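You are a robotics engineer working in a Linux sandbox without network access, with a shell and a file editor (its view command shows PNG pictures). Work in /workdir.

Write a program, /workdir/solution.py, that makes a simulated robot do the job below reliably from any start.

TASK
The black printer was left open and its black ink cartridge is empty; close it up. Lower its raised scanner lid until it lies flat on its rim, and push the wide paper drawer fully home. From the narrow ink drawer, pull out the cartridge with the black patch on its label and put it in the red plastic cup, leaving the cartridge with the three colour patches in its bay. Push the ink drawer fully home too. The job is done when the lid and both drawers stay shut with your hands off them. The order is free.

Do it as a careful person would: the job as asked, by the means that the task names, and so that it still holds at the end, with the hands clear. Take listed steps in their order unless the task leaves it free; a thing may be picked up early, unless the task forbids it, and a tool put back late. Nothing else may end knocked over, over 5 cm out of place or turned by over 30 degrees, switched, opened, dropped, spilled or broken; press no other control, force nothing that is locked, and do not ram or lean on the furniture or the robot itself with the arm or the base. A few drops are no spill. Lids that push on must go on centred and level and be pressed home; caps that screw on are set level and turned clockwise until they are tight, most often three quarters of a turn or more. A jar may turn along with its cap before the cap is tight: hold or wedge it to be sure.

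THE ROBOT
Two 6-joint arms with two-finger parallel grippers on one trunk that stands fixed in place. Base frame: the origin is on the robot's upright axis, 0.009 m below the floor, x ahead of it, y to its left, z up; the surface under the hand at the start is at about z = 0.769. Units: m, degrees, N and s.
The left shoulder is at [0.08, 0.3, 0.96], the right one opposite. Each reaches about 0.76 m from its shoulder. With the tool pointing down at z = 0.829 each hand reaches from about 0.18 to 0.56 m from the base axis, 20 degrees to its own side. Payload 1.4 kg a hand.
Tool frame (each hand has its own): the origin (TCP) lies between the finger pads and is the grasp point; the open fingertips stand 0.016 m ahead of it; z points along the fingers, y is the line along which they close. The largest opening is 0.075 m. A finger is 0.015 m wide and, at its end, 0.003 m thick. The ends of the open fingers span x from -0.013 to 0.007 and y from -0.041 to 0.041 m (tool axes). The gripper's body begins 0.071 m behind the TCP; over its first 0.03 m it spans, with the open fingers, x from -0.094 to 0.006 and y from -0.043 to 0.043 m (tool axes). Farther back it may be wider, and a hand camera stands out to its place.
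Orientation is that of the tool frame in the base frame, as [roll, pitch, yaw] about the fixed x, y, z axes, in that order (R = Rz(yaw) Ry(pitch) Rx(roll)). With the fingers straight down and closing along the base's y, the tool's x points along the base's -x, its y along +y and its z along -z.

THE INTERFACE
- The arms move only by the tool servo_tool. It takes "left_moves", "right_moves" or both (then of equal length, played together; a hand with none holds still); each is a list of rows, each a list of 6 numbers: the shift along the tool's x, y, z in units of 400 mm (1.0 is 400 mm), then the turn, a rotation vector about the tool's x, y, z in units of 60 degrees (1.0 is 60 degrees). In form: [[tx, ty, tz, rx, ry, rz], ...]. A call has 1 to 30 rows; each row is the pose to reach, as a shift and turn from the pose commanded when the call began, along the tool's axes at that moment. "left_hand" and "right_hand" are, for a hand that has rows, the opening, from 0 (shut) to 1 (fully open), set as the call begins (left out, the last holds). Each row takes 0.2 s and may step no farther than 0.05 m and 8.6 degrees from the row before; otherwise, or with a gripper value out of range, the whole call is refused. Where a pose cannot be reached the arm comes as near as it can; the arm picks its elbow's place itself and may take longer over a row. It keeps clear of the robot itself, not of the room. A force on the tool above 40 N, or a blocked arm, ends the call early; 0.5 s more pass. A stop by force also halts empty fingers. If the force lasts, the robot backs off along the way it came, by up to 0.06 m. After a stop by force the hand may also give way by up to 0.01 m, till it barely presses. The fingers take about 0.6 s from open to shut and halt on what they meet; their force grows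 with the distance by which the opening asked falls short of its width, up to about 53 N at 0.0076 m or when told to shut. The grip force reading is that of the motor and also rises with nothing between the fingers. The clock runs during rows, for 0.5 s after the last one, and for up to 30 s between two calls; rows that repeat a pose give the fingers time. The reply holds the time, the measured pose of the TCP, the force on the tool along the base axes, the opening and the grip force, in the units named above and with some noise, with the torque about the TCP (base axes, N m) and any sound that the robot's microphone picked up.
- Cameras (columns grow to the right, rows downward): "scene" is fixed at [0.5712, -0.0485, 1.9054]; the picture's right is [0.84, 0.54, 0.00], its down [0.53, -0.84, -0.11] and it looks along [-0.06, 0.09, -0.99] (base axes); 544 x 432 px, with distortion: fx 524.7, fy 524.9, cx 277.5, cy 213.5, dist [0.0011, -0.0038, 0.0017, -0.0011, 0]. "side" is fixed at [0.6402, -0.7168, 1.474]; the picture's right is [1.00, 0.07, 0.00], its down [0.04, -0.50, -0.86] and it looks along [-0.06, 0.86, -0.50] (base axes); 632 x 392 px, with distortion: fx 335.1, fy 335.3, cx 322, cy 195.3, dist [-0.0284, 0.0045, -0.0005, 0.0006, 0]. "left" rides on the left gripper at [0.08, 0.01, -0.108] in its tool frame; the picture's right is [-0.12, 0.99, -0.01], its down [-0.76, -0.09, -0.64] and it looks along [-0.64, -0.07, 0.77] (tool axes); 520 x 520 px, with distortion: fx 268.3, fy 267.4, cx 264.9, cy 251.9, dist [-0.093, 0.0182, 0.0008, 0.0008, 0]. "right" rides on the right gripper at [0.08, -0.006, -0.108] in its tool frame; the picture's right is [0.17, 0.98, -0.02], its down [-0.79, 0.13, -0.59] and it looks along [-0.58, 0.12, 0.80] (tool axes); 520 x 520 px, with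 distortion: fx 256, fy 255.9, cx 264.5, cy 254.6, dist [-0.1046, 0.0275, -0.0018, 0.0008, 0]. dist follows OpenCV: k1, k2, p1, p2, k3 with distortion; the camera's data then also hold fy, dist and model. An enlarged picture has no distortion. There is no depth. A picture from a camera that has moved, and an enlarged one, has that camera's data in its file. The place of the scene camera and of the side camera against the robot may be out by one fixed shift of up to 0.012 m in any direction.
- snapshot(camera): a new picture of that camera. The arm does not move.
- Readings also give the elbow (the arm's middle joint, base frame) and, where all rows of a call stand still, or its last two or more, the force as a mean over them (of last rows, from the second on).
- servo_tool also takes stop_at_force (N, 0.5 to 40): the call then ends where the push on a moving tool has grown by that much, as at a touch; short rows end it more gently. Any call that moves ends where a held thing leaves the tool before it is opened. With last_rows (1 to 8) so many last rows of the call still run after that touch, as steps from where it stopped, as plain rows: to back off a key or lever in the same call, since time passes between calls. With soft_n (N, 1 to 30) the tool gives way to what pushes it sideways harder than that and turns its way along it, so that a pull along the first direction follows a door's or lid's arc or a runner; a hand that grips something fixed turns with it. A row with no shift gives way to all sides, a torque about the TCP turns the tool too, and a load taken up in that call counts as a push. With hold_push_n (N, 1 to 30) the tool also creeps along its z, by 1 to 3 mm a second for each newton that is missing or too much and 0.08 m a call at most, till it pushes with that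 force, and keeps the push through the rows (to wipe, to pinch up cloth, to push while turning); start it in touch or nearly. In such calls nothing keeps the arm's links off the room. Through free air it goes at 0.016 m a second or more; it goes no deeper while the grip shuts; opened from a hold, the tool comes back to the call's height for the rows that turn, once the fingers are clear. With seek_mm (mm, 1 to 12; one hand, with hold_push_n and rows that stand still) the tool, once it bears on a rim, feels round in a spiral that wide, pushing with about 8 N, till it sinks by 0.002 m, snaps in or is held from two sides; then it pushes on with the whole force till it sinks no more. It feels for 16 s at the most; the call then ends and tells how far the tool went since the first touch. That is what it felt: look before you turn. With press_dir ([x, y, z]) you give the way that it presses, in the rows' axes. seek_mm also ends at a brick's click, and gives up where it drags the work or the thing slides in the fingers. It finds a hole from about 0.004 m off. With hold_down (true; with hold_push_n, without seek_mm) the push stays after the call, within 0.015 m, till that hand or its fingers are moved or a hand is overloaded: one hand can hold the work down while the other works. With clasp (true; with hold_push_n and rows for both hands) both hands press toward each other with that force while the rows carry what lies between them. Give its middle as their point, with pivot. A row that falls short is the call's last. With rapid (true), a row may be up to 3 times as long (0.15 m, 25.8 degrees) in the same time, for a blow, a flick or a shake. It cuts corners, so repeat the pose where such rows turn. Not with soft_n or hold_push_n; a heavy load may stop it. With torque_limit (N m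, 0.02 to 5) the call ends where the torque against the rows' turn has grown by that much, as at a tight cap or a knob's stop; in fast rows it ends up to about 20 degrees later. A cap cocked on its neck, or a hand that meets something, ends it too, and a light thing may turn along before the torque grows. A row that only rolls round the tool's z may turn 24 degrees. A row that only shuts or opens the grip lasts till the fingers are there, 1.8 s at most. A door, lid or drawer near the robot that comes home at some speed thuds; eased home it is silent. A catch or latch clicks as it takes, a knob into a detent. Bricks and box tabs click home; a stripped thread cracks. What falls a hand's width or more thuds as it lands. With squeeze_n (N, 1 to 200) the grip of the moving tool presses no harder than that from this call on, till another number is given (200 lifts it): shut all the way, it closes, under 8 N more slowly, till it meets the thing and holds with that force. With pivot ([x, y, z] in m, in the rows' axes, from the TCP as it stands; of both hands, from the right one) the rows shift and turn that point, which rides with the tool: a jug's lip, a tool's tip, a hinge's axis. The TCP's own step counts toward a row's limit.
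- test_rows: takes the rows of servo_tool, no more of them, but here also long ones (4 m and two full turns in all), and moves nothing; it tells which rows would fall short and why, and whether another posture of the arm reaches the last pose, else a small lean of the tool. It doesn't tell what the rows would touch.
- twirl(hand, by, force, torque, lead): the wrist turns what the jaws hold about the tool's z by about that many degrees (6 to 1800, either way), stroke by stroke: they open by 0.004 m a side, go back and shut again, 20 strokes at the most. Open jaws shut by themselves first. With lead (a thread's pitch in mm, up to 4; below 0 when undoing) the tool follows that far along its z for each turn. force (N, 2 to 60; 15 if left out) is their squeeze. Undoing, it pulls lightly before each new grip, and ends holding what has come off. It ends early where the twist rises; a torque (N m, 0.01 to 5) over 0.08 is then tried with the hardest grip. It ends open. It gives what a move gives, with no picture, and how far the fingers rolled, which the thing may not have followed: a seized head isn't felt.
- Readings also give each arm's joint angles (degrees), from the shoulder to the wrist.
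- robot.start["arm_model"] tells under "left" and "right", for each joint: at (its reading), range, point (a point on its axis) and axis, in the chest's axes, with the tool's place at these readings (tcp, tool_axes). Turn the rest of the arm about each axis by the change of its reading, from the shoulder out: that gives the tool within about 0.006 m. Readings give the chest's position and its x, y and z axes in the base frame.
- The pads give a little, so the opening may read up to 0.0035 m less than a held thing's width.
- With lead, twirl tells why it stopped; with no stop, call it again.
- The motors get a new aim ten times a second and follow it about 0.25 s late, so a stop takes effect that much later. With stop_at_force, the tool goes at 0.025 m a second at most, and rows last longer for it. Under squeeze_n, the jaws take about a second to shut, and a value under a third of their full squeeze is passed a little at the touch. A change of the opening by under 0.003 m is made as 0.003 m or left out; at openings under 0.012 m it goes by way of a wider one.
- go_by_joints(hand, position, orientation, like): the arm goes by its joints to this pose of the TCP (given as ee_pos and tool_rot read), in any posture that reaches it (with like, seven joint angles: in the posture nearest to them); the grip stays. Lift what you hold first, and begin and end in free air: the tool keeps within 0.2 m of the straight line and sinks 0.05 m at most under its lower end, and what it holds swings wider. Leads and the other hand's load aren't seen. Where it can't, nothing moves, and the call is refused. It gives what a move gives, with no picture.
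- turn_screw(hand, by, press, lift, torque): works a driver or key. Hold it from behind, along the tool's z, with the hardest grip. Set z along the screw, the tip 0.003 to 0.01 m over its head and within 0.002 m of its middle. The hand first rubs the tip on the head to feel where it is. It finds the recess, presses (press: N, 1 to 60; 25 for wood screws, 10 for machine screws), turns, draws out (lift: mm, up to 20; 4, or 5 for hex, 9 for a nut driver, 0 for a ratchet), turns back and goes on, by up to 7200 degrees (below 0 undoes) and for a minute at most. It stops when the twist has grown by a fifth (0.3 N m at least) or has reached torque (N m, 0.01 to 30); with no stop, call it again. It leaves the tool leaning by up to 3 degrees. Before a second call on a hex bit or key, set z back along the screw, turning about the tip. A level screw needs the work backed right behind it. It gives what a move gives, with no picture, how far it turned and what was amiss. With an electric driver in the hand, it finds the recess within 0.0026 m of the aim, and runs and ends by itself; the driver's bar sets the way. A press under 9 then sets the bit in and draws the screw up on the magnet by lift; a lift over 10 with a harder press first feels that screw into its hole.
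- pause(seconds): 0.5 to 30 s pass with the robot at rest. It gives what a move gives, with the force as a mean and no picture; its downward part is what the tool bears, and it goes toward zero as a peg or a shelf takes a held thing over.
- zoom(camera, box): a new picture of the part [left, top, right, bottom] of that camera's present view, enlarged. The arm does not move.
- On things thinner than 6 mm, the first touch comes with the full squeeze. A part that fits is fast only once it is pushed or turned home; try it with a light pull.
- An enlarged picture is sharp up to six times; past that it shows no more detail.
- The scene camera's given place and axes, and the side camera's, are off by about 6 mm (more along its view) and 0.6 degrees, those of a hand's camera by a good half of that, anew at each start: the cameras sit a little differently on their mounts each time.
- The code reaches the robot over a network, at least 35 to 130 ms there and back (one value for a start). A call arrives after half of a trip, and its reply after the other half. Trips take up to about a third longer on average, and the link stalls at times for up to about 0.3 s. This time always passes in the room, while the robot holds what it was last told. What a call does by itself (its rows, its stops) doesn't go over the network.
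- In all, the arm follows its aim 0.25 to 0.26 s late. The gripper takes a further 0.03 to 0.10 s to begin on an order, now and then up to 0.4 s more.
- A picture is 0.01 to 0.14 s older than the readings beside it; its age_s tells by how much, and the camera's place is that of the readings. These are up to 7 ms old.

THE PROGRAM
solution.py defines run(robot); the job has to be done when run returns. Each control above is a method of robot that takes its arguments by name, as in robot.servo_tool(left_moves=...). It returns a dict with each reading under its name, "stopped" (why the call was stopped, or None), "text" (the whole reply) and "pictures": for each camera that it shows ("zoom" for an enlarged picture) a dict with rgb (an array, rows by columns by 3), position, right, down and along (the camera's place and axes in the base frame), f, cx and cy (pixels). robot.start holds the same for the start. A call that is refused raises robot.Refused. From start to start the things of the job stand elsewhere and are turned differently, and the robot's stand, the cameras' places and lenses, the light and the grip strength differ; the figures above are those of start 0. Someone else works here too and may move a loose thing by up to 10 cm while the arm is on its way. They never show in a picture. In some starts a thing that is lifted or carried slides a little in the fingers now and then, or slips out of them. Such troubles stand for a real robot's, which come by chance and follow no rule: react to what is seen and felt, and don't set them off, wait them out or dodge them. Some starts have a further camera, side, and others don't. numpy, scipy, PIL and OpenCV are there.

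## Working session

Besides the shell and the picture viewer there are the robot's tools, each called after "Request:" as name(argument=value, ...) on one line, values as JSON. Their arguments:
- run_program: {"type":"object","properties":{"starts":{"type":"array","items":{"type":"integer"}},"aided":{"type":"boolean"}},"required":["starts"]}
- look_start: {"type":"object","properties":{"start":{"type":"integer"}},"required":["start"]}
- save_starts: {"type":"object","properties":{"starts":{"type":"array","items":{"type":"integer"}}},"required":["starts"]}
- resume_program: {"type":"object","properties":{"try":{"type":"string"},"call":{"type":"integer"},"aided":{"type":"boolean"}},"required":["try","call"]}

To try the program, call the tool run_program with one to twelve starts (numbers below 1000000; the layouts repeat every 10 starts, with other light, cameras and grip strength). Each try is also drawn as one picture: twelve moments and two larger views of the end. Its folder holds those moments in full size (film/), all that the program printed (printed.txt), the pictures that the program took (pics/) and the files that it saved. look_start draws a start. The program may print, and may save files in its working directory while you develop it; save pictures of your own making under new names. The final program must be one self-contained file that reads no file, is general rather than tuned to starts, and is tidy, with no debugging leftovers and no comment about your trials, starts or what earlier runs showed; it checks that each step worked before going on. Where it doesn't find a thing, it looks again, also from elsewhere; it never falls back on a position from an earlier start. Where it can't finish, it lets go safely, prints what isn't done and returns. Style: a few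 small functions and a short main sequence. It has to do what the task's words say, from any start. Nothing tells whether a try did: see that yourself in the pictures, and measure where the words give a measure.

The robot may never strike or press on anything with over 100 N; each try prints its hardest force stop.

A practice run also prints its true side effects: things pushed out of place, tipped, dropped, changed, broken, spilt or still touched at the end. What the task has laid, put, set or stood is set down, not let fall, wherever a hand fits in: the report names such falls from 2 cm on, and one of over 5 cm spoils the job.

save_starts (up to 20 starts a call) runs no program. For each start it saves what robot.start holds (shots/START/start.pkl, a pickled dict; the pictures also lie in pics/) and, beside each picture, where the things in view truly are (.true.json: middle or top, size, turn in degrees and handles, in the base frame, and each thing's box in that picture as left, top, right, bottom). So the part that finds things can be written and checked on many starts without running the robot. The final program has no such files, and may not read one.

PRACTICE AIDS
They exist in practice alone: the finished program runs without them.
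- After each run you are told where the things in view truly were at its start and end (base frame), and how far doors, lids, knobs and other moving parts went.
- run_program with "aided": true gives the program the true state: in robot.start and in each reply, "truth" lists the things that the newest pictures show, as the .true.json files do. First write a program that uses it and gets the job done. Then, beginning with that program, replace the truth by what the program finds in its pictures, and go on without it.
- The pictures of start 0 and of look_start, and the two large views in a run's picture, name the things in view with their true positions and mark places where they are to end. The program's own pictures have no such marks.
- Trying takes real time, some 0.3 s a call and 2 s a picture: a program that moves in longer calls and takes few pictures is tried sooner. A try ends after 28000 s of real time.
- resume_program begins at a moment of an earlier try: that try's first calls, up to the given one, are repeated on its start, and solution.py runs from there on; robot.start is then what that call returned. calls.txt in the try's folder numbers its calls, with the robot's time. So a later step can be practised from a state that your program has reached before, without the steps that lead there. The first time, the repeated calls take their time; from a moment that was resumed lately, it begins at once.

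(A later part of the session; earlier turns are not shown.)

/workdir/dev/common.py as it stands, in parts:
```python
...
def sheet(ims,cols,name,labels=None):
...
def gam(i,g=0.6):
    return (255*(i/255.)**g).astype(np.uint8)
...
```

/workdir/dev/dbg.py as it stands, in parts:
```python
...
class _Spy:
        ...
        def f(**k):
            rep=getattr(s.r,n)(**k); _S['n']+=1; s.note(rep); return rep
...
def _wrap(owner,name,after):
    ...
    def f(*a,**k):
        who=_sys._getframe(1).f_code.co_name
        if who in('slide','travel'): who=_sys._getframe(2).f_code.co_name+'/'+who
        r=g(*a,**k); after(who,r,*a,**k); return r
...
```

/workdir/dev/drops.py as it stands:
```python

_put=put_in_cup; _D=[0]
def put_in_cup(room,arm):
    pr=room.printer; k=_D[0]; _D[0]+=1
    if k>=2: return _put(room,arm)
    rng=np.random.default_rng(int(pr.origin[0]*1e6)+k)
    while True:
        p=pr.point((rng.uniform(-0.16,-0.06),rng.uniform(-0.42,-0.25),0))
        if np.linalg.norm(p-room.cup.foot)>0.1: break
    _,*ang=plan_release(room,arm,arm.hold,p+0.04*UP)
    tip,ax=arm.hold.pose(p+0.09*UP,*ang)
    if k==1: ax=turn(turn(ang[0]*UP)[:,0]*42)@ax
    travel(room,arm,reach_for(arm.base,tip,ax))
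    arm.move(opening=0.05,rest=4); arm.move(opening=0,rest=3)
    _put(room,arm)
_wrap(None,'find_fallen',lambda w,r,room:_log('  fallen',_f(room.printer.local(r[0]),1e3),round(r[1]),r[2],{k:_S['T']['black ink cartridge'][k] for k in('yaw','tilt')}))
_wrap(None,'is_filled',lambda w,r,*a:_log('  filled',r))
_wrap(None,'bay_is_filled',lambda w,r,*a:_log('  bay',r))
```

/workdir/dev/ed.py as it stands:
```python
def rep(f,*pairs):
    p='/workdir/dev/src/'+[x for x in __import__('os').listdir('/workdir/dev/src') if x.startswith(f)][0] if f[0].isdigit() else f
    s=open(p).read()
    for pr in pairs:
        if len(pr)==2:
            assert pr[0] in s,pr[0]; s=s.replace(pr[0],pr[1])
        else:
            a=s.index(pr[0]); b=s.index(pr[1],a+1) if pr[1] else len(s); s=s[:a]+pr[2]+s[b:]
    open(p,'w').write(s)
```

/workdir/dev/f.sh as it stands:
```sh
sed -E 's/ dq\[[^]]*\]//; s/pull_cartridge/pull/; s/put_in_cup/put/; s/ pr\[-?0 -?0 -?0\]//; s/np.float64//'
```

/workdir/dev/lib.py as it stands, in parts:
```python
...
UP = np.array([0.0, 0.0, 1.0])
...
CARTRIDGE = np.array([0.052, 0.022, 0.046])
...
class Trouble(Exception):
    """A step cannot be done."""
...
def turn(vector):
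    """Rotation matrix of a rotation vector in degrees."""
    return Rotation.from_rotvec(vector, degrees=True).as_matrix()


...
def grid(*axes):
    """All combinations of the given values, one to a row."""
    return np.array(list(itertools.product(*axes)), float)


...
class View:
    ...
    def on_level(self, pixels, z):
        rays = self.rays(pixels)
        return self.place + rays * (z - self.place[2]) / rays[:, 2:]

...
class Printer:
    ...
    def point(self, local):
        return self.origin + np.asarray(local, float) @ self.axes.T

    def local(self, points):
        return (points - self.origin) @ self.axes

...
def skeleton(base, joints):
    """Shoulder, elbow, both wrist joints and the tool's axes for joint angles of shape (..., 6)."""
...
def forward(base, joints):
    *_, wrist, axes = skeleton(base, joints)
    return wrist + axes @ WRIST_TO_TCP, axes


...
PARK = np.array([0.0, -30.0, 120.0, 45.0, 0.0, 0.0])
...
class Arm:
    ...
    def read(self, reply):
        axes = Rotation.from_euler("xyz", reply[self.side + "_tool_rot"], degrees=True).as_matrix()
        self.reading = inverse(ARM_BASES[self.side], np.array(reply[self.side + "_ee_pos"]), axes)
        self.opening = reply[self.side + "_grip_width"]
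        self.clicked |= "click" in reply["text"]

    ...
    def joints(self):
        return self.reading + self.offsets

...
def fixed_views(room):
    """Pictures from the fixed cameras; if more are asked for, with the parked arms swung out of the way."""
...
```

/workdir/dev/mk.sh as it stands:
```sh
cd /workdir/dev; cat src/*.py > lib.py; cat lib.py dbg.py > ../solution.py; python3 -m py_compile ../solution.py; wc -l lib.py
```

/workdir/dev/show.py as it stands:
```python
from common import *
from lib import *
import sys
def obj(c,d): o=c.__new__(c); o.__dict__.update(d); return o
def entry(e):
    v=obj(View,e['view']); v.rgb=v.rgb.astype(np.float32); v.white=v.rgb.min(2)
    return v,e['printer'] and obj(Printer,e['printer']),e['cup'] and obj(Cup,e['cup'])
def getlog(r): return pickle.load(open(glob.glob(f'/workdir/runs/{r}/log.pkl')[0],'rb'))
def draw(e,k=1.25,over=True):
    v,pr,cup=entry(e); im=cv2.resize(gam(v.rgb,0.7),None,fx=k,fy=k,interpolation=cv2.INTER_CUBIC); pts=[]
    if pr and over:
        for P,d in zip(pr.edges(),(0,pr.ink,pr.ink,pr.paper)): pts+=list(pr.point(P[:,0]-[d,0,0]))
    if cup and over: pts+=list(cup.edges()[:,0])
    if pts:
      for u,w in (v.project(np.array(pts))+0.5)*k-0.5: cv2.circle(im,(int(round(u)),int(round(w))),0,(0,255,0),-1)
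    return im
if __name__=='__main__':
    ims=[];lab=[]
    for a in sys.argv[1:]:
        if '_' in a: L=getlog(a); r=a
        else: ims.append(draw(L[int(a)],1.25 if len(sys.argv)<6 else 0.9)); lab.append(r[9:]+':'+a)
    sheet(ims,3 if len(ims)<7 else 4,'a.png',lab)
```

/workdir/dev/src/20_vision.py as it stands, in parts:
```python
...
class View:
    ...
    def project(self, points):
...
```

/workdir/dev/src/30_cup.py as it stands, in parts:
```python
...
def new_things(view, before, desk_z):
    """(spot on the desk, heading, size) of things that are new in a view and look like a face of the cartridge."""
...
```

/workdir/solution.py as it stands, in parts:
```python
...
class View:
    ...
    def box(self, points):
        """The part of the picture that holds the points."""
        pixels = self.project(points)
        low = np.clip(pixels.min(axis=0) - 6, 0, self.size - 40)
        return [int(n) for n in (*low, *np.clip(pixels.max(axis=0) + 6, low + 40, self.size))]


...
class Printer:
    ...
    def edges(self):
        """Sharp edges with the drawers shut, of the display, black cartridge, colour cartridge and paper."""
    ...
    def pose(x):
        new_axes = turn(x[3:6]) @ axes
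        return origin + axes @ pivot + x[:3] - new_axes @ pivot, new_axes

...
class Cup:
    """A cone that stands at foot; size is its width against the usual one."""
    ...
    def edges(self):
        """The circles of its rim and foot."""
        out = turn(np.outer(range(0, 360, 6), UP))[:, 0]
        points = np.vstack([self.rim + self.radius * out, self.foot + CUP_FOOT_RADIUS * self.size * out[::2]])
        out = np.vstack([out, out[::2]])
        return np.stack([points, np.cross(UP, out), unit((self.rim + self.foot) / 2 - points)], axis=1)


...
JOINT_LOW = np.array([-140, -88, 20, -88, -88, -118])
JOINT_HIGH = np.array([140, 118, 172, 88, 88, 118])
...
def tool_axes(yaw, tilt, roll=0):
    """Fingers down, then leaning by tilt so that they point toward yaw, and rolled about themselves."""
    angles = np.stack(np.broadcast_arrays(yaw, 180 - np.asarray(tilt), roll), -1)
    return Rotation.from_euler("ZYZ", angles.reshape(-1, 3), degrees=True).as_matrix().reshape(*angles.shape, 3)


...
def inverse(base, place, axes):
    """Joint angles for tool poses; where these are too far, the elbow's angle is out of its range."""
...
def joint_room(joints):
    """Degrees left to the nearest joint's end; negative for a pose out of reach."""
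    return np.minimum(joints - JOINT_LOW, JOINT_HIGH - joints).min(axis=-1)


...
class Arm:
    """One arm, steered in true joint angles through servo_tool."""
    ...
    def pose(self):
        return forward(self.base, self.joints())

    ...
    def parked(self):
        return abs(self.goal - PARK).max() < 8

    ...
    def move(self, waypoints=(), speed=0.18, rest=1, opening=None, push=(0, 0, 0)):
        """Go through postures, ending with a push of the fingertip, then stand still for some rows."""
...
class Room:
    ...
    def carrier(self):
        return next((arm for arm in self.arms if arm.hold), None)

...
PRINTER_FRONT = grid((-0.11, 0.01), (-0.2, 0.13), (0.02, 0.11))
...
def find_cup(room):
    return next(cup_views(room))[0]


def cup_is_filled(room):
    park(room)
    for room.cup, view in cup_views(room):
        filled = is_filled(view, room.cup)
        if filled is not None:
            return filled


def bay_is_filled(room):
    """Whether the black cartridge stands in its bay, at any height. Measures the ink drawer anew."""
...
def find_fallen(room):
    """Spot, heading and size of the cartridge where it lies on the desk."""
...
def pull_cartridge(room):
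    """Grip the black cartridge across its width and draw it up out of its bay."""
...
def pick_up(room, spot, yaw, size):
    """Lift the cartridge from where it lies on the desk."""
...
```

```bash
cd /workdir/dev; grep "fallen\|filled\|bay\|pick\|heard\|STOP" ../runs/016_start12/out.txt | sh f.sh | sed -E 's/ ft\[[^]]*\]//; s/ i[0-9.]+ p[0-9.]+ l[0-9.]+//' | head -20; cat > t23.py <<'EOF'
from show import *
ims=[]
L=getlog(sys.argv[1]); a=entry([e for e in L if e['who']=='take_stock'][0])[0]
i=[k for k,e in enumerate(L) if e['who']=='bay_is_filled'][int(sys.argv[2])]+1
b,pr,cup=entry(L[i]); c=np.array(L[i]['T']['black ink cartridge']['centre']); x,y=b.project(c).astype(int)
d=cv2.GaussianBlur(np.log(b.rgb+15)-np.log(a.rgb+15),(0,0),0.7)
cr=lambda im:cv2.resize(im[y-40:y+40,x-40:x+40],(400,400),interpolation=cv2.INTER_NEAREST)
sheet([cr(gam(a.rgb)),cr(gam(b.rgb)),cr(np.clip(128+300*d,0,255).astype(np.uint8))],3,'a.png')
print(d[y,x-20:x+21:2].round(2).T); print(c,b.rgb[y,x],a.rgb[y,x])
for t in new_things(b,a,pr.origin[2]): print(t)
EOF
python3 t23.py 016_start12 1
```

```text
  filled False
  view 17 bay_is_filled scene
  bay False
  fallen [-155.1 -291.0 0.0] 118 [0.052 0.022 0.046] {'yaw': -155.0, 'tilt': 0}
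54 r pick_up/travel tip[-157.2 -290.8 120.4] err[-2.1 0.2 -0.6] op51.4
55 r pick_up tip[-156.4 -289.6 30.1] err[-1.3 1.4 -0.9] op51.4
56 r pick_up tip[-156.9 -289.3 28.6] err[-0.6 0.3 -1.5] op21.5 | c[-152 -290 23] t1 cup[-208 -425 34]
57 r pick_up tip[-155.0 -293.3 119.9] err[0.0 -2.3 -1.1] op21.1 | c[-153 -293 114] t1 cup[-208 -425 34]
    heard: thud
  filled False
  view 21 bay_is_filled scene
  bay False
  filled False
  view 30 bay_is_filled scene
  bay False
  filled False
  view 39 bay_is_filled scene
  bay False
    heard: click
    heard: click
[[-0.03 -0.07 -0.02 -0.09 -0.17 -0.05  0.19  0.2   0.25  0.21  0.17  0.18  0.14  0.26 -0.19 -0.2  -0.12 -0.1  -0.04  0.01  0.04]
 [-0.02 -0.07 -0.03 -0.11 -0.19 -0.09  0.17  0.11  0.16  0.12  0.1   0.08  0.06  0.19 -0.21 -0.21 -0.11 -0.07 -0.02 -0.04  0.02]
 [-0.02 -0.03 -0.02 -0.09 -0.19 -0.    0.23  0.2   0.23  0.17  0.19  0.19  0.15  0.3  -0.16 -0.2  -0.15 -0.11 -0.05  0.02  0.02]]
[ 0.452 -0.165  0.776] [30. 31. 26.] [23. 27. 19.]
(array([0.5245, 0.0573, 0.7616]), 174.18732452392578, array([0.052, 0.022, 0.046]))
(array([ 0.3167, -0.5187,  0.7616]), 156.8963165283203, array([0.052, 0.022, 0.046]))
(array([0.5246, 0.0573, 0.7616]), 172.18203735351562, array([0.052, 0.022, 0.046]))
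(array([ 0.3169, -0.5184,  0.7616]), 160.11212921142578, array([0.052, 0.022, 0.046]))
(array([ 0.6351, -0.0302,  0.7616]), 127.21380615234375, array([0.052, 0.022, 0.046]))
```

View /workdir/tmp/a.png

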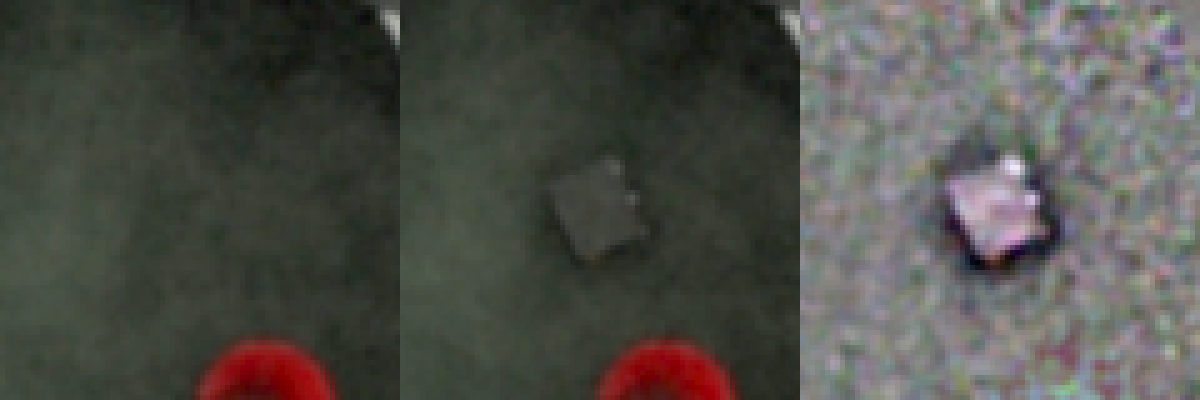

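```bash
cd /workdir/dev; cat > e.py <<'EOF'
from ed import rep
rep('10',("import map_coordinates","import map_coordinates, uniform_filter1d"))
rep('30',("def new_things",None,'''def fallen_in(view, before, around, free):
    """Spot on the desk, heading and size of the outline, new in a view, that is most like the cartridge's; or None.

    It is sought around a point, at the spots for which free(spots) holds.
    """
    change = np.log(view.rgb + 15) - np.log(before.rgb + 15)
    plane = 0.002 * grid(range(-150, 150), range(-150, 150), (0,)).reshape(300, 300, 3)
    matches = []
    for yaw, size in itertools.product(range(0, 180, 6), (CARTRIDGE, CARTRIDGE[[0, 2, 1]])):
        spots = around + plane @ turn(yaw * UP).T
        image = cv2.remap(change, view.project(spots + size[2] * UP).astype(np.float32), None, cv2.INTER_LINEAR)
        half, score = (size[:2] / 0.0041).astype(int), 1.0 * free(spots)
        for axis in (0, 1):
            step = np.tanh((np.roll(image, 1, axis) - np.roll(image, -1, axis)) / 0.2)
            sharp = np.linalg.norm(uniform_filter1d(step, 2 * half[1 - axis] - 1, 1 - axis), axis=2)
            score *= (np.roll(sharp, half[axis], axis) * np.roll(sharp, -half[axis], axis)) ** 0.25
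        matches.append((score.max(), spots.reshape(-1, 3)[score.argmax()], yaw, size))
    score, *match = max(matches, key=lambda match: match[0])
    return match if score > 0.6 else None
'''))
rep('60',("    printer, cup = room.printer, room.cup\n    for camera, view","    raise Trouble(\"the fallen",'''    printer = room.printer

    def free(spots):
        u, v, _ = np.moveaxis(printer.local(spots), -1, 0)
        arms = np.vstack([skeleton(arm.base, joints)[2:4] + (forward(arm.base, joints)[0],)
                          for arm in room.arms for joints in (arm.joints(), PARK)])
        covered = room.before.on_level(room.before.project(arms), printer.origin[2])
        apart = [np.hypot(*np.moveaxis(spots - point, -1, 0)[:2]) > 0.04 for point in (*covered, room.cup.foot)]
        return np.all(apart, axis=0) & ((u < -printer.ink - 0.01) | (abs(v) > 0.195))

    for camera, view in fixed_views(room):
        fallen = camera == "scene" and fallen_in(view, room.before, printer.point((-0.1, -0.3, 0)), free)
        if fallen:
            return fallen
'''))
EOF
python3 e.py; sh mk.sh; cat > t24.py <<'EOF'
import re,time
src=open('lib.py').read().replace("    return match if score > 0.6","    print('score %.2f'%score,match[0],match[1],match[2],'other size %.2f'%max(m[0] for m in matches if m[3][1]!=match[2][1]),end=' ')\n    return match if score > 0.6")
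open('lib2.py','w').write(src)
from show import *
import lib2
def go(L,ia,i):
    a=entry(L[ia])[0]; b,pr,cup=entry(L[i]); T=L[i]['T']['black ink cartridge']; c=np.array(T['centre'])
    def free(s): u,v,_=np.moveaxis(pr.local(s),-1,0); return ((u < -pr.ink - 0.01) | (abs(v) > 0.195))
    t=time.time(); lib2.fallen_in(b,a,pr.point((-.1,-.3,0)),free); print('\n   true',c,T['yaw'],T['tilt'],'rest:',end='')
    lib2.fallen_in(b,a,pr.point((-.1,-.3,0)),lambda s:free(s)&(np.linalg.norm(s-c,axis=-1)>0.07)); print(round(time.time()-t,1))
L=getlog('016_start12'); ia=[k for k,e in enumerate(L) if e['who']=='take_stock'][0]
for i in (18,22,24,26): go(L,ia,i)
for r in ('015_start12','015_start18'):
    L=getlog(r); go(L,[k for k,e in enumerate(L) if e['cam']=='scene'][0],-4)
EOF
python3 t24.py
```

```text
1276 lib.py
score 1.69 [ 0.3894 -0.0832  0.7616] 114 [0.052 0.022 0.046] other size 1.06 
   true [ 0.396 -0.088  0.788] -155.0 0 rest:score 1.26 [ 0.3362 -0.337   0.7616] 168 [0.052 0.022 0.046] other size 0.74 1.8
score 1.29 [ 0.4273 -0.3775  0.7616] 96 [0.052 0.022 0.046] other size 1.14 
   true [ 0.452 -0.165  0.776] -157.0 90 rest:score 1.29 [ 0.4273 -0.3775  0.7616] 96 [0.052 0.022 0.046] other size 0.91 1.7
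score 1.34 [ 0.3007 -0.2509  0.7616] 150 [0.052 0.022 0.046] other size 1.17 
   true [ 0.452 -0.165  0.776] -157.0 90 rest:score 1.34 [ 0.3007 -0.2509  0.7616] 150 [0.052 0.022 0.046] other size 1.17 1.7
score 1.46 [0.3063 0.241  0.7616] 162 [0.052 0.046 0.022] other size 1.46 
   true [ 0.452 -0.165  0.776] -157.0 90 rest:score 1.46 [0.3063 0.241  0.7616] 162 [0.052 0.046 0.022] other size 1.46 1.8
score 1.69 [ 0.4187 -0.0934  0.7616] 102 [0.052 0.022 0.046] other size 1.02 
   true [ 0.426 -0.099  0.788] -166.0 0 rest:score 1.15 [ 0.4302 -0.3762  0.7616] 90 [0.052 0.022 0.046] other size 0.93 1.8
score 1.71 [0.4541 0.2792 0.773 ] 6 [0.052 0.022 0.046] other size 0.89 
   true [0.464 0.297 0.786] 96.0 0 rest:score 0.98 [0.3192 0.3157 0.773 ] 0 [0.052 0.022 0.046] other size 0.82 1.7
```

```bash
cd /workdir/dev; cat > e.py <<'EOF'
from ed import rep
rep('50',("PARK = np.array([0.0, -30.0, 120.0, 45.0, 0.0, 0.0])","PARK = np.array([0.0, -55.0, 100.0, 78.0, 0.0, 0.0])\nLOOKOUT = np.array([0.0, -30.0, 120.0, 35.0, 0.0, 0.0])"))
rep('40',("PARKED_ARM = ((-0.16, -0.67, 0.05), (0.3, -0.53, 0.36))","PARKED_ARM = ((-0.25, -0.67, 0.0), (0.16, -0.53, 0.43))"))
rep('60',("((0, 30), (0, 55), (25, 45), (-25, 45))","((0, 20), (0, 45), (25, 35), (-25, 35))"),
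("arm.move([PARK + (swing, 0, 0, -raised","arm.move([LOOKOUT + (swing, 0, 0, -raised"),
("    arm.move([inverse(arm.base, arm.pose()[0] + (-0.02, 0, 0.08), tool_axes(0, 5))], rest=0)\n","    if not arm.parked():\n        arm.move([inverse(arm.base, arm.pose()[0] + (-0.02, 0, 0.08), tool_axes(0, 5))], rest=0)\n"),
("def fixed_views","def fit_printer",'''def overviews(room):
    """Pictures of the desk from the fixed cameras and then, if more are asked for, from the idle hands."""
    yield from ((camera, room.view(camera)) for camera in room.cameras)
    for arm in filter(Arm.parked, room.arms):
        for swing in (0, 35, -35):
            arm.move([LOOKOUT + (swing, 0, 0, 0, 0, 0)], rest=3)
            yield arm.side, room.view(arm.side)
        arm.move([PARK])


'''),("fixed_views","overviews"),
("        arms = np.vstack([skeleton","    raise Trouble(\"the fallen",'''        return ((u < -printer.ink - 0.01) | (abs(v) > 0.195)) & (spots[..., 0] > 0.19)

    for camera in room.cameras:
        fallen = fallen_in(room.view(camera), room.before[camera], printer.point((-0.1, -0.3, 0)), free)
        if fallen:
            return fallen
'''),
("room.before = room.view(\"scene\")","room.before = {camera: room.view(camera) for camera in room.cameras}"),
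("room.view(\"scene\", room.before.box(printer.point(PRINTER_FRONT)))","room.from_above(printer.point(PRINTER_FRONT))"))
rep('50',("self.before = None  # the scene before anything is touched","self.before = {}  # the fixed cameras' views before anything is touched"),
("    def strain(self",'''    def from_above(self, points):
        """An enlarged picture of some points from the scene camera."""
        return self.view("scene", self.before["scene"].box(points))

    def strain(self'''))
rep('80',("room.view(\"scene\", room.before.box(Cup(room.cup.foot + 0.04 * UP, 2).edges()[:, 0]))","room.from_above(Cup(room.cup.foot + 0.04 * UP, 2).edges()[:, 0])"),
("    if not room.carrier():\n        if not room.printer.seated","    put_in_cup(room, room.c",'''    if room.carrier():
        room.cup = find_cup(room)
    elif room.printer.seated or bay_is_filled(room):
        pull_cartridge(room)
    elif cup_is_filled(room):
        return
    else:
        pick_up(room, *find_fallen(room))
'''))
rep('30',("def cup_in",'''def red_mask(view):
    red, green, blue = np.moveaxis(view.rgb, 2, 0)
    return cv2.medianBlur(((red > 2.5 * green + 12) & (red > blue)).astype(np.uint8), 3)


def cup_in'''),
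("    red, green, blue = np.moveaxis(view.rgb, 2, 0)\n    mask =","    for k in [k","    _, _, stats, middles = cv2.connectedComponentsWithStats(red_mask(view))\n"),
("    plane = 0.002","    change[cv2.dilate(red_mask(view) | red_mask(before), np.ones((5, 5))) > 0] = 0\n    plane = 0.002"))
EOF
python3 e.py; sed -i "s/if who in('slide','travel'):/if who in('slide','travel','from_above'):/" dbg.py; sh mk.sh; cat drops.py >> ../solution.py
```

```text
1284 lib.py
```

Request:
run_program(starts=[12], aided=true)

```text
start 12: the program ran to its end; ended at 335 s after 199 calls; force stops 0; side effects: none; picture: runs/017_start12/film.png
truly, at the start (base frame, m): printer scanner lid middle [0.759, 0.171, 0.983], turned to 30.0 degrees (shut 0.0, open 70.0); printer paper drawer middle [0.638, 0.182, 0.775], slid to 0.08 (shut 0.0, open 0.29); black ink cartridge middle [0.525, 0.051, 0.808], turned -96.0 degrees; plastic cup middle [0.33, -0.215, 0.799], turned -56.0 degrees; printer ink drawer middle [0.527, 0.035, 0.797], slid to 0.0933 (shut 0.0, open 0.1); printer copy key middle [0.565, 0.274, 0.872], slid to -0.0 (shut 0.0, open 0.003); printer power key middle [0.568, 0.302, 0.872], slid to -0.0 (shut 0.0, open 0.003); printer photo key middle [0.562, 0.246, 0.872], slid to -0.0 (shut 0.0, open 0.003); printer scan key middle [0.56, 0.218, 0.872], slid to -0.0 (shut 0.0, open 0.003); printer test page key middle [0.557, 0.19, 0.872], slid to -0.0 (shut 0.0, open 0.003); printer head clean key middle [0.554, 0.162, 0.872], slid to -0.0 (shut 0.0, open 0.003); power adapter middle [0.35, 0.451, 0.707], turned -124.0 degrees; perforated monitor riser middle [0.673, -0.303, 0.821], turned -103.0 degrees; stack of copy paper middle [0.646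, 0.182, 0.779], turned -96.0 degrees; colour ink cartridge middle [0.522, 0.021, 0.808], turned -96.0 degrees; statement envelope middle [0.7, -0.339, 0.766], turned -53.0 degrees
truly, at the end (base frame, m): printer scanner lid middle [0.759, 0.171, 0.982], turned to 29.8 degrees (shut 0.0, open 70.0); printer paper drawer middle [0.718, 0.175, 0.775], slid to 0.0 (shut 0.0, open 0.29); black ink cartridge middle [0.425, -0.149, 0.788], turned 121.0 degrees; plastic cup middle [0.33, -0.215, 0.799], turned -56.0 degrees; printer ink drawer middle [0.527, 0.036, 0.797], slid to 0.0934 (shut 0.0, open 0.1)
truly, parts that move: printer scanner lid turns from 0 (shut) to 70 (open) degrees: 30 at the start, 29.8 to 30 on the way, 29.8 at the end; printer paper drawer slides from 0 (shut) to 290 (open) mm: 80 at the start, -0 to 80 on the way, 0 at the end; printer ink drawer slides from 0 (shut) to 100 (open) mm: 93.3 at the start, 93.2 to 93.4 on the way, 93.4 at the end; printer copy key slides from 0 (shut) to 3 (open) mm: -0 at the start, -0 to -0 on the way, -0 at the end; printer power key slides from 0 (shut) to 3 (open) mm: -0 at the start, -0 to -0 on the way, -0 at the end; printer photo key slides from 0 (shut) to 3 (open) mm: -0 at the start, -0 to -0 on the way, -0 at the end; printer scan key slides from 0 (shut) to 3 (open) mm: -0 at the start, -0 to -0 on the way, -0 at the end; printer test page key slides from 0 (shut) to 3 (open) mm: -0 at the start, -0 to -0 on the way, -0 at the end
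move cartridge - the cartridge is not between the fingers
move cartridge - the right arm was stopped: out of reach
move cartridge - the hand does not see the cup under it
move cartridge - the hand does not see the cup under it
move cartridge - the hand does not see the cup under it
shut lid - the right arm was stopped: out of reach
shut lid - the right arm was stopped: out of reach
shut lid - the right arm was stopped: out of reach
park - the right arm was stopped: out of reach
park - the right arm was stopped: out of reach
park - the right arm was stopped: out of reach
Not done: black cartridge in the cup, ink drawer shut, lid shut, hands clear
```

```bash
cd /workdir/dev; cat > g.sh <<'EOF'
sh f.sh | sed -E 's/ ft\[[^]]*\]//; s/ i[-0-9.]+ p[-0-9.]+ l[-0-9.]+//; s/lower_and_let_go/low/; s/hover_over_cup/hover/'
EOF
grep "fallen\|filled\|bay\|pick\|heard\|STOP\|hover\|lower\|put_in\|above" ../runs/017_start12/out.txt | grep -v view | sh g.sh | tail -34
```

```text
100 r hover/travel tip[-207.0 -419.0 134.8] err[2.0 2.0 -0.2] op51.4
104 r hover/travel tip[-207.0 -419.0 134.8] err[2.0 2.0 -0.2] op51.4
108 r hover/travel tip[-207.0 -419.0 134.8] err[2.0 2.0 -0.2] op51.4
118 r hover/travel tip[-207.0 -419.7 134.0] err[1.9 1.3 -1.0] op51.4 | c[-199 -421 144] t178 cup[-208 -425 34]
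122 r hover/travel tip[-207.0 -419.7 134.0] err[1.9 1.3 -1.0] op51.4
126 r hover/travel tip[-207.0 -419.7 134.0] err[1.9 1.3 -1.0] op51.4
130 r hover/travel tip[-207.1 -419.3 134.1] err[1.9 1.7 -0.9] op51.4
134 r hover/travel tip[-207.1 -419.3 134.1] err[1.9 1.7 -0.9] op51.4
143 r low/slide tip[-125.3 -358.9 64.6] err[2.2 4.2 1.5] op51.4 | c[-122 -358 67] t177 cup[-208 -425 34]
144 r low/slide tip[-125.6 -359.0 54.8] err[1.9 4.1 1.7] op51.4 | c[-122 -358 58] t177 cup[-208 -425 34]
145 r low/slide tip[-125.6 -358.9 44.9] err[1.9 4.2 1.8] op51.4 | c[-122 -359 48] t177 cup[-208 -425 34]
146 r low/slide tip[-125.6 -358.8 35.0] err[1.9 4.4 0.9] op51.4 | c[-122 -358 38] t177 cup[-208 -425 34]
147 r low/slide tip[-126.0 -358.8 27.6] err[1.5 4.4 1.5] op51.4 | c[-122 -358 30] t177 cup[-208 -425 34]
148 r low tip[-122.2 -352.6 30.5] err[3.8 6.1 2.9] op63.3 | c[-120 -350 23] t180 cup[-208 -425 34]
149 r low/slide tip[-124.6 -360.2 89.5] err[2.9 2.9 3.4] op63.3
    heard: click
   STOP None ['right hand out of reach, approached as far as the arm can: row 21 (row 21: joint 4 at its end (1 is at the shoulder); short by 0.011 m and 1.0 degrees)', "right joints allow a turn about the tool's z of: [0.0, 0.0]"]
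   STOP None ['right hand out of reach, approached as far as the arm can: row 5 (row 5: joint 6 at its end (1 is at the shoulder); short by 0.003 m and 2.0 degrees)', "right joints allow a turn about the tool's z of: [10.0, -10.0]"]
   STOP None ['right hand out of reach, approached as far as the arm can: row 3 (row 3: joint 4, 6 at its end (1 is at the shoulder); short by 0.016 m and 5.0 degrees)', "right joints allow a turn about the tool's z of: [0.0, 0.0]"]
   STOP None ['right hand out of reach, approached as far as the arm can: row 1 (row 1: joint 4, 6 at its end (1 is at the shoulder); short by 0.032 m and 6.0 degrees)', "right joints allow a turn about the tool's z of: [0.0, 0.0]"]
   STOP None ['right hand out of reach, approached as far as the arm can: row 1 (row 1: joint 4, 6 at its end (1 is at the shoulder); short by 0.011 m and 0.0 degrees)', "right joints allow a turn about the tool's z of: [10.0, 0.0]"]
   STOP None ['right hand out of reach, approached as far as the arm can: row 1 (row 1: joint 4, 6 at its end (1 is at the shoulder); short by 0.008 m and 4.0 degrees)', "right joints allow a turn about the tool's z of: [0.0, 0.0]"]
   STOP None ['right hand out of reach, approached as far as the arm can: row 1 (row 1: joint 4, 6 at its end (1 is at the shoulder); short by 0.032 m and 6.0 degrees)', "right joints allow a turn about the tool's z of: [0.0, 0.0]"]
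   STOP None ['right hand out of reach, approached as far as the arm can: row 1 (row 1: joint 4, 6 at its end (1 is at the shoulder); short by 0.012 m and 0.0 degrees)', "right joints allow a turn about the tool's z of: [10.0, 0.0]"]
   STOP None ['right hand out of reach, approached as far as the arm can: row 1 (row 1: joint 4, 6 at its end (1 is at the shoulder); short by 0.008 m and 4.0 degrees)', "right joints allow a turn about the tool's z of: [0.0, 0.0]"]
   STOP None ['right hand out of reach, approached as far as the arm can: row 1 (row 1: joint 4, 6 at its end (1 is at the shoulder); short by 0.008 m and 4.0 degrees)', "right joints allow a turn about the tool's z of: [0.0, 0.0]"]
   STOP None ['right hand out of reach, approached as far as the arm can: row 1 (row 1: joint 4, 6 at its end (1 is at the shoulder); short by 0.009 m and 0.0 degrees)', "right joints allow a turn about the tool's z of: [0.0, 0.0]"]
   STOP None ['right hand out of reach, approached as far as the arm can: row 1 (row 1: joint 4, 6 at its end (1 is at the shoulder); short by 0.009 m and 4.0 degrees)', "right joints allow a turn about the tool's z of: [0.0, 0.0]"]
   STOP None ['right hand out of reach, approached as far as the arm can: row 1 (row 1: joint 4, 6 at its end (1 is at the shoulder); short by 0.02 m and 7.0 degrees)', "right joints allow a turn about the tool's z of: [0.0, 0.0]"]
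   STOP None ['right hand out of reach, approached as far as the arm can: row 1 (row 1: joint 4, 6 at its end (1 is at the shoulder); short by 0.009 m and 0.0 degrees)', "right joints allow a turn about the tool's z of: [0.0, 0.0]"]
   STOP None ['right hand out of reach, approached as far as the arm can: row 1 (row 1: joint 4, 6 at its end (1 is at the shoulder); short by 0.009 m and 4.0 degrees)', "right joints allow a turn about the tool's z of: [0.0, 0.0]"]
   STOP None ['right hand out of reach, approached as far as the arm can: row 1 (row 1: joint 4, 6 at its end (1 is at the shoulder); short by 0.009 m and 4.0 degrees)', "right joints allow a turn about the tool's z of: [0.0, 0.0]"]
   STOP None ['right hand out of reach, approached as far as the arm can: row 1 (row 1: joint 4, 6 at its end (1 is at the shoulder); short by 0.011 m and 0.0 degrees)', "right joints allow a turn about the tool's z of: [0.0, 0.0]"]
   STOP None ['right hand out of reach, approached as far as the arm can: row 1 (row 1: joint 4, 6 at its end (1 is at the shoulder); short by 0.019 m and 8.0 degrees)', "right joints allow a turn about the tool's z of: [0.0, 0.0]"]
```

```bash
cd /workdir/dev; grep -n "fallen\|pick\|plan_release\|view.*hover" ../runs/017_start12/out.txt | sh g.sh | awk '/fallen/{n++} n>=2' | grep -v "plan_release [1-9]" | head -30;  python3 - <<'EOF'
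from show import *
L=getlog('017_start12'); i=[k for k,e in enumerate(L) if e['who']=='hover_over_cup'][0]
sheet([draw(e,500/max(e['view']['rgb'].shape),True) for e in L[i-1:i+3]],4,'a.png',[e['who']+e['cam'] for e in L[i-1:i+3]])
EOF
```

```text
103:  fallen [-77.4 -327.5 0.0] 72 [0.052 0.046 0.022] {'yaw': -116.0, 'tilt': 90}
104:  plan plan_release 0.99 [70.67 65.00]
108:  plan plan_release 0.82 [-96.81 -45.00]
109:  plan plan_release 0.46 [-96.70 -45.00]
110:  plan plan_release 0.10 [-96.56 -45.00]
111:55 r pick_up/travel tip[-77.4 -327.1 96.2] err[-0.0 0.4 -0.8] op75.1
112:56 r pick_up tip[-78.5 -326.6 6.0] err[-1.1 0.9 -1.0] op75.1
113:57 r pick_up tip[-78.7 -325.5 5.2] err[-0.2 1.1 -0.8] op52.2 | c[-75 -331 11] t90 cup[-208 -425 34]
114:58 r pick_up tip[-78.5 -329.2 95.1] err[-1.1 -1.7 -1.9] op52.2 | c[-78 -332 100] t90 cup[-208 -425 34]
115:  plan plan_release 0.12 [131.99 -45.00]
126:  plan plan_release 0.10 [-96.56 -45.00]
128:  view 22 hover right
134:  plan plan_release 0.10 [-96.56 -45.00]
136:  view 25 hover right
142:  plan plan_release 0.10 [-96.56 -45.00]
144:  view 28 hover right
150:  plan plan_release 0.10 [-96.56 -45.00]
152:  view 31 hover right
158:  plan plan_release 0.10 [-96.56 -45.00]
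160:  view 34 hover right
173:  plan plan_release 0.10 [-96.56 -45.00]
175:  view 39 hover right
181:  plan plan_release 0.10 [-96.56 -45.00]
183:  view 42 hover right
189:  plan plan_release 0.10 [-96.56 -45.00]
191:  view 45 hover right
197:  plan plan_release 0.10 [-96.56 -45.00]
199:  view 48 hover right
205:  plan plan_release 0.10 [-96.56 -45.00]
207:  view 51 hover right
```

View /workdir/tmp/a.png

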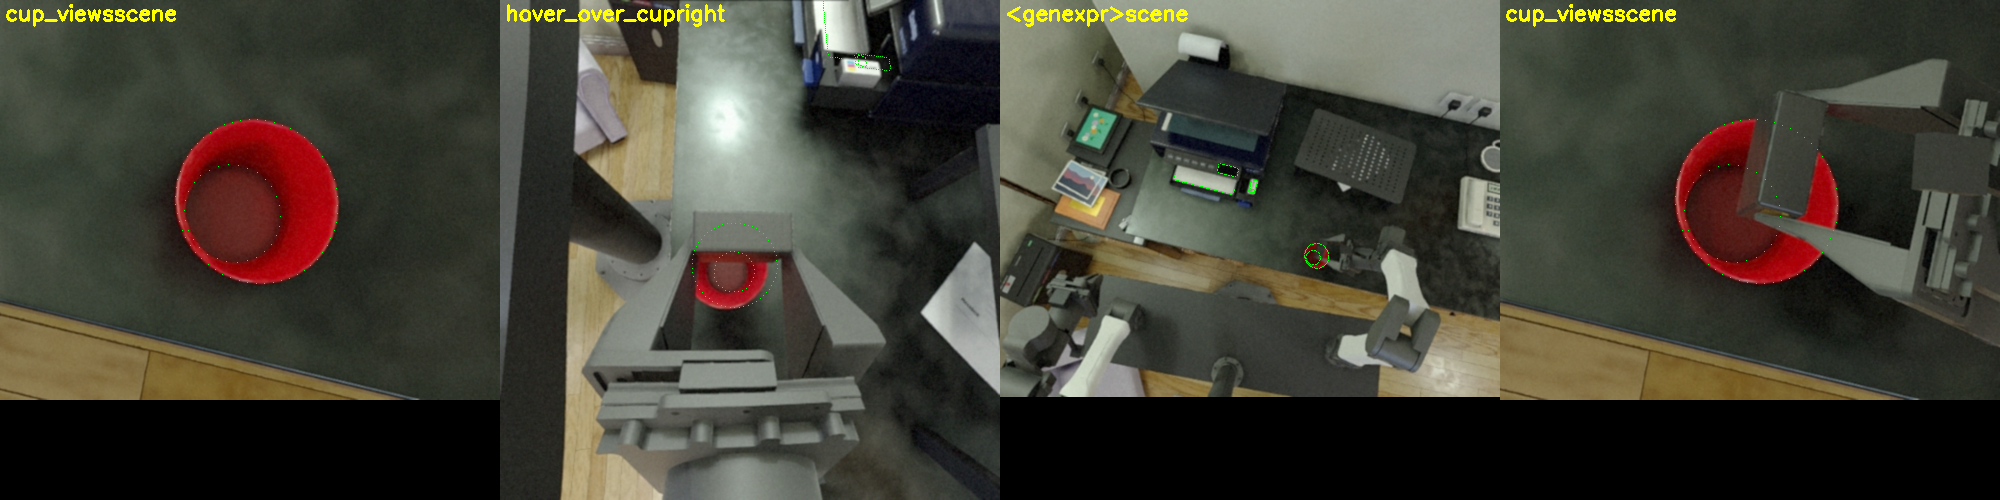

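```bash
cd /workdir/dev; cat > e.py <<'EOF'
from ed import rep
rep('50',("PARK = np.array([0.0, -55.0, 100.0, 78.0, 0.0, 0.0])","PARK = np.array([0.0, -42.0, 106.0, 70.0, 0.0, 0.0])"),
("        return lack / 0.01 + np.maximum(5 - joint_room(via), 0) + np.linalg.norm(detours, axis=-1) / 300",
 "        cramp = np.maximum(min(5, *joint_room(ends)) - joint_room(path).min(axis=0), 0)\n        return lack / 0.01 + cramp + np.linalg.norm(detours, axis=-1) / 300"))
rep('40',("((-0.25, -0.67, 0.0), (0.16, -0.53, 0.43))","((-0.21, -0.67, 0.0), (0.21, -0.53, 0.42))"),
('''    """Degrees left to the nearest joint's end; negative for a pose out of reach."""
    return np.minimum(joints - JOINT_LOW, JOINT_HIGH - joints).min(axis=-1)''',
'''    """Degrees left until a joint is at its end or the wrist over the base; negative for a pose out of reach."""
    wrist_out = skeleton(np.zeros(3), joints * (0, 1, 1, 1, 1, 1))[3][..., 0]
    return np.minimum(np.minimum(joints - JOINT_LOW, JOINT_HIGH - joints).min(axis=-1), 600 * (wrist_out - 0.05))'''))
rep('30',("(size[:2] / 0.0041).astype(int)","np.rint(size[:2] / 0.004).astype(int)"))
rep('80',('''        expected, seen = room.cup, cup_in(arm.view(), room.printer.origin[2], room.cup.size)
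        room.cup = seen or find_cup(room)
        if seen and np.linalg.norm(seen.rim - expected.rim) < 0.025:
            return angles
    raise Trouble("the hand does not see the cup under it")''','''        expected, room.cup = room.cup, cup_under(room, arm)
        if np.linalg.norm(room.cup.rim - expected.rim) < 0.025:
            return angles
    raise Trouble("the cup does not stay in one place")'''),
("            room.cup = cup_in(arm.view(), room.printer.origin[2], room.cup.size) or find_cup(room)\n","            room.cup = cup_under(room, arm)\n"),
("def hover_over_cup",'''def cup_under(room, arm):
    return cup_in(arm.view(), room.printer.origin[2], room.cup.size) or find_cup(room)


def hover_over_cup'''),
("arm.opening + 0.012","arm.opening + 0.01"))
EOF
python3 e.py; sh mk.sh; cat drops.py >> ../solution.py
```

```text
1289 lib.py
```

Request:
run_program(starts=[12], aided=true)

```text
start 12: the program ran to its end; ended at 223 s after 133 calls; force stops 0; side effects: none; picture: runs/018_start12/film.png
truly, at the start (base frame, m): printer scanner lid middle [0.759, 0.171, 0.983], turned to 30.0 degrees (shut 0.0, open 70.0); printer paper drawer middle [0.638, 0.182, 0.775], slid to 0.08 (shut 0.0, open 0.29); black ink cartridge middle [0.525, 0.051, 0.808], turned -96.0 degrees; plastic cup middle [0.33, -0.215, 0.799], turned -56.0 degrees; printer ink drawer middle [0.527, 0.035, 0.797], slid to 0.0933 (shut 0.0, open 0.1); printer copy key middle [0.565, 0.274, 0.872], slid to -0.0 (shut 0.0, open 0.003); printer power key middle [0.568, 0.302, 0.872], slid to -0.0 (shut 0.0, open 0.003); printer photo key middle [0.562, 0.246, 0.872], slid to -0.0 (shut 0.0, open 0.003); printer scan key middle [0.56, 0.218, 0.872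], slid to -0.0 (shut 0.0, open 0.003); printer test page key middle [0.557, 0.19, 0.872], slid to -0.0 (shut 0.0, open 0.003); printer head clean key middle [0.554, 0.162, 0.872], slid to -0.0 (shut 0.0, open 0.003); power adapter middle [0.35, 0.451, 0.707], turned -124.0 degrees; perforated monitor riser middle [0.673, -0.303, 0.821], turned -103.0 degrees; stack of copy paper middle [0.646, 0.182, 0.779], turned -96.0 degrees; colour ink cartridge middle [0.522, 0.021, 0.808], turned -96.0 degrees; statement envelope middle [0.7, -0.339, 0.766], turned -53.0 degrees
truly, at the end (base frame, m): printer scanner lid middle [0.737, 0.173, 0.901], turned to -0.0 degrees (shut 0.0, open 70.0); printer paper drawer middle [0.718, 0.175, 0.775], slid to 0.0 (shut 0.0, open 0.29); black ink cartridge middle [0.457, -0.014, 0.776], turned 130.0 degrees; plastic cup middle [0.33, -0.215, 0.799], turned -56.0 degrees; printer ink drawer middle [0.528, 0.035, 0.797], slid to 0.093 (shut 0.0, open 0.1); printer copy key middle [0.565, 0.274, 0.872], slid to -0.0 (shut 0.0, open 0.003); printer photo key middle [0.562, 0.246, 0.872], slid to -0.0 (shut 0.0, open 0.003); printer power key middle [0.568, 0.302, 0.872], slid to -0.0 (shut 0.0, open 0.003); printer scan key middle [0.56, 0.218, 0.872], slid to -0.0 (shut 0.0, open 0.003); printer test page key middle [0.557, 0.19, 0.872], slid to -0.0 (shut 0.0, open 0.003); printer head clean key middle [0.554, 0.162, 0.872], slid to -0.0 (shut 0.0, open 0.003)
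truly, parts that move: printer scanner lid turns from 0 (shut) to 70 (open) degrees: 30 at the start, -0 to 30 on the way, -0 at the end; printer paper drawer slides from 0 (shut) to 290 (open) mm: 80 at the start, -0 to 80 on the way, 0 at the end; printer ink drawer slides from 0 (shut) to 100 (open) mm: 93.3 at the start, 92.8 to 93.3 on the way, 93 at the end; printer copy key slides from 0 (shut) to 3 (open) mm: -0 at the start, -0 to -0 on the way, -0 at the end; printer power key slides from 0 (shut) to 3 (open) mm: -0 at the start, -0 to -0 on the way, -0 at the end; printer photo key slides from 0 (shut) to 3 (open) mm: -0 at the start, -0 to -0 on the way, -0 at the end; printer scan key slides from 0 (shut) to 3 (open) mm: -0 at the start, -0 to -0 on the way, -0 at the end; printer test page key slides from 0 (shut) to 3 (open) mm: -0 at the start, -0 to -0 on the way, -0 at the end
move cartridge - the cartridge is not between the fingers
move cartridge - the cartridge is not between the fingers
move cartridge - the cartridge is not between the fingers
move cartridge - no hand gets at the fallen cartridge
move cartridge - no hand gets at the fallen cartridge
Not done: black cartridge in the cup, ink drawer shut
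```

```bash
cd /workdir/dev; grep "fallen\|filled\|bay\|pick\|STOP\|hover\|lower\|put_in\|above" ../runs/018_start12/out.txt | grep -v view | sh g.sh | cut -c1-140| tail -22
```

```text
46 l put tip[-131.8 -263.3 121.5] err[-2.0 1.3 -4.0] op0.0
47 l hover/travel tip[-210.2 -420.7 143.8] err[-0.1 0.4 -0.7] op0.0
  bay False
  filled False
  fallen [-123.8 -235.9 -0.0] 120 [0.052 0.046 0.022] {'yaw': -58.0, 'tilt': 90}
55 r pick_up/travel tip[-124.8 -236.3 96.7] err[-1.0 -0.5 -0.3] op75.1
56 r pick_up tip[-117.5 -231.9 22.5] err[6.3 3.9 15.5] op75.1
57 r pick_up tip[-115.4 -231.6 24.6] err[2.1 0.3 2.2] op0.0 | c[-124 -238 11] t90 cup[-208 -425 34]
58 r pick_up tip[-123.9 -237.1 95.5] err[-0.1 -1.3 -1.5] op0.0 | c[-125 -238 11] t90 cup[-208 -425 34]
  bay False
  filled False
  fallen [-123.8 -235.9 -0.0] 120 [0.052 0.046 0.022] {'yaw': 119.0, 'tilt': 90}
66 r pick_up/travel tip[-124.8 -235.8 95.9] err[-0.9 0.1 -1.1] op74.7
67 r pick_up tip[-116.8 -232.4 21.5] err[7.0 3.5 14.5] op74.7 | c[-124 -237 11] t90 cup[-208 -425 34]
68 r pick_up tip[-117.6 -232.8 23.3] err[-0.8 -0.5 1.8] op0.0 | c[-101 -213 11] t90 cup[-208 -425 34]
69 r pick_up tip[-123.9 -236.7 95.6] err[-0.1 -0.8 -1.4] op0.0
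  bay False
  filled False
  fallen [-101.2 -212.3 -0.0] 132 [0.052 0.046 0.022] {'yaw': -132.0, 'tilt': 90}
  bay False
  filled False
  fallen [-100.3 -212.8 -0.0] 138 [0.052 0.046 0.022] {'yaw': -132.0, 'tilt': 90}
```

```bash
cd /workdir/dev; ls ../runs/018_start12/film; grep -E "^ *(55|56|57|66|67)[ :.]" ../runs/018_start12/calls.txt | cut -c1-100; sed -n '/fallen/,/pick_up tip/p' ../runs/018_start12/out.txt | head -24 | cut -c1-150
```

```text
00_0s.png
01_14s.png
02_30s.png
03_52s.png
04_74s.png
05_92s.png
06_110s.png
07_135s.png
08_137s.png
09_163s.png
10_186s.png
11_223s.png
55 91.9 s servo_tool
56 96.3 s servo_tool
57 98.2 s servo_tool
66 116.3 s servo_tool
67 120.8 s servo_tool
  view 19 find_fallen scene
  fallen [-123.8 -235.9 -0.0] 120 [0.052 0.046 0.022] {'yaw': -58.0, 'tilt': 90}
  plan plan_release 1.86 [-61.50 65.00]
  plan plan_release 2.25 [-62.31 64.88]
  plan plan_release 0.99 [70.85 64.88]
  plan plan_release 1.54 [-96.35 -45.00]
  plan plan_release 1.18 [-96.66 -45.00]
  plan plan_release 0.82 [-96.77 -45.00]
  plan plan_release 0.46 [-96.61 -45.00]
  plan plan_release 0.10 [-96.43 -45.00]
  plan plan_release 0.16 [79.03 54.01]
  plan plan_release 0.30 [74.49 63.02]
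  plan plan_release 0.63 [70.85 64.88]
  plan plan_release 0.99 [70.85 64.88]
  plan plan_release 1.36 [71.14 64.88]
  plan plan_release 1.54 [-96.35 -45.00]
  plan plan_release 1.18 [-96.66 -45.00]
  plan plan_release 0.82 [-96.77 -45.00]
55 r pick_up/travel tip[-124.8 -236.3 96.7] err[-1.0 -0.5 -0.3] dq[0.08 0.61 -0.23 -0.13 0.73 0.04] op75.1 ft[-6 -2 -0]
56 r pick_up tip[-117.5 -231.9 22.5] err[6.3 3.9 15.5] dq[-0.01 2.82 0.70 -0.49 0.55 -0.10] op75.1 ft[-2 -1 6]
  view 23 find_fallen scene
  fallen [-123.8 -235.9 -0.0] 120 [0.052 0.046 0.022] {'yaw': 119.0, 'tilt': 90}
  plan plan_release 1.86 [-61.50 65.00]
  plan plan_release 2.25 [-62.31 64.88]
```

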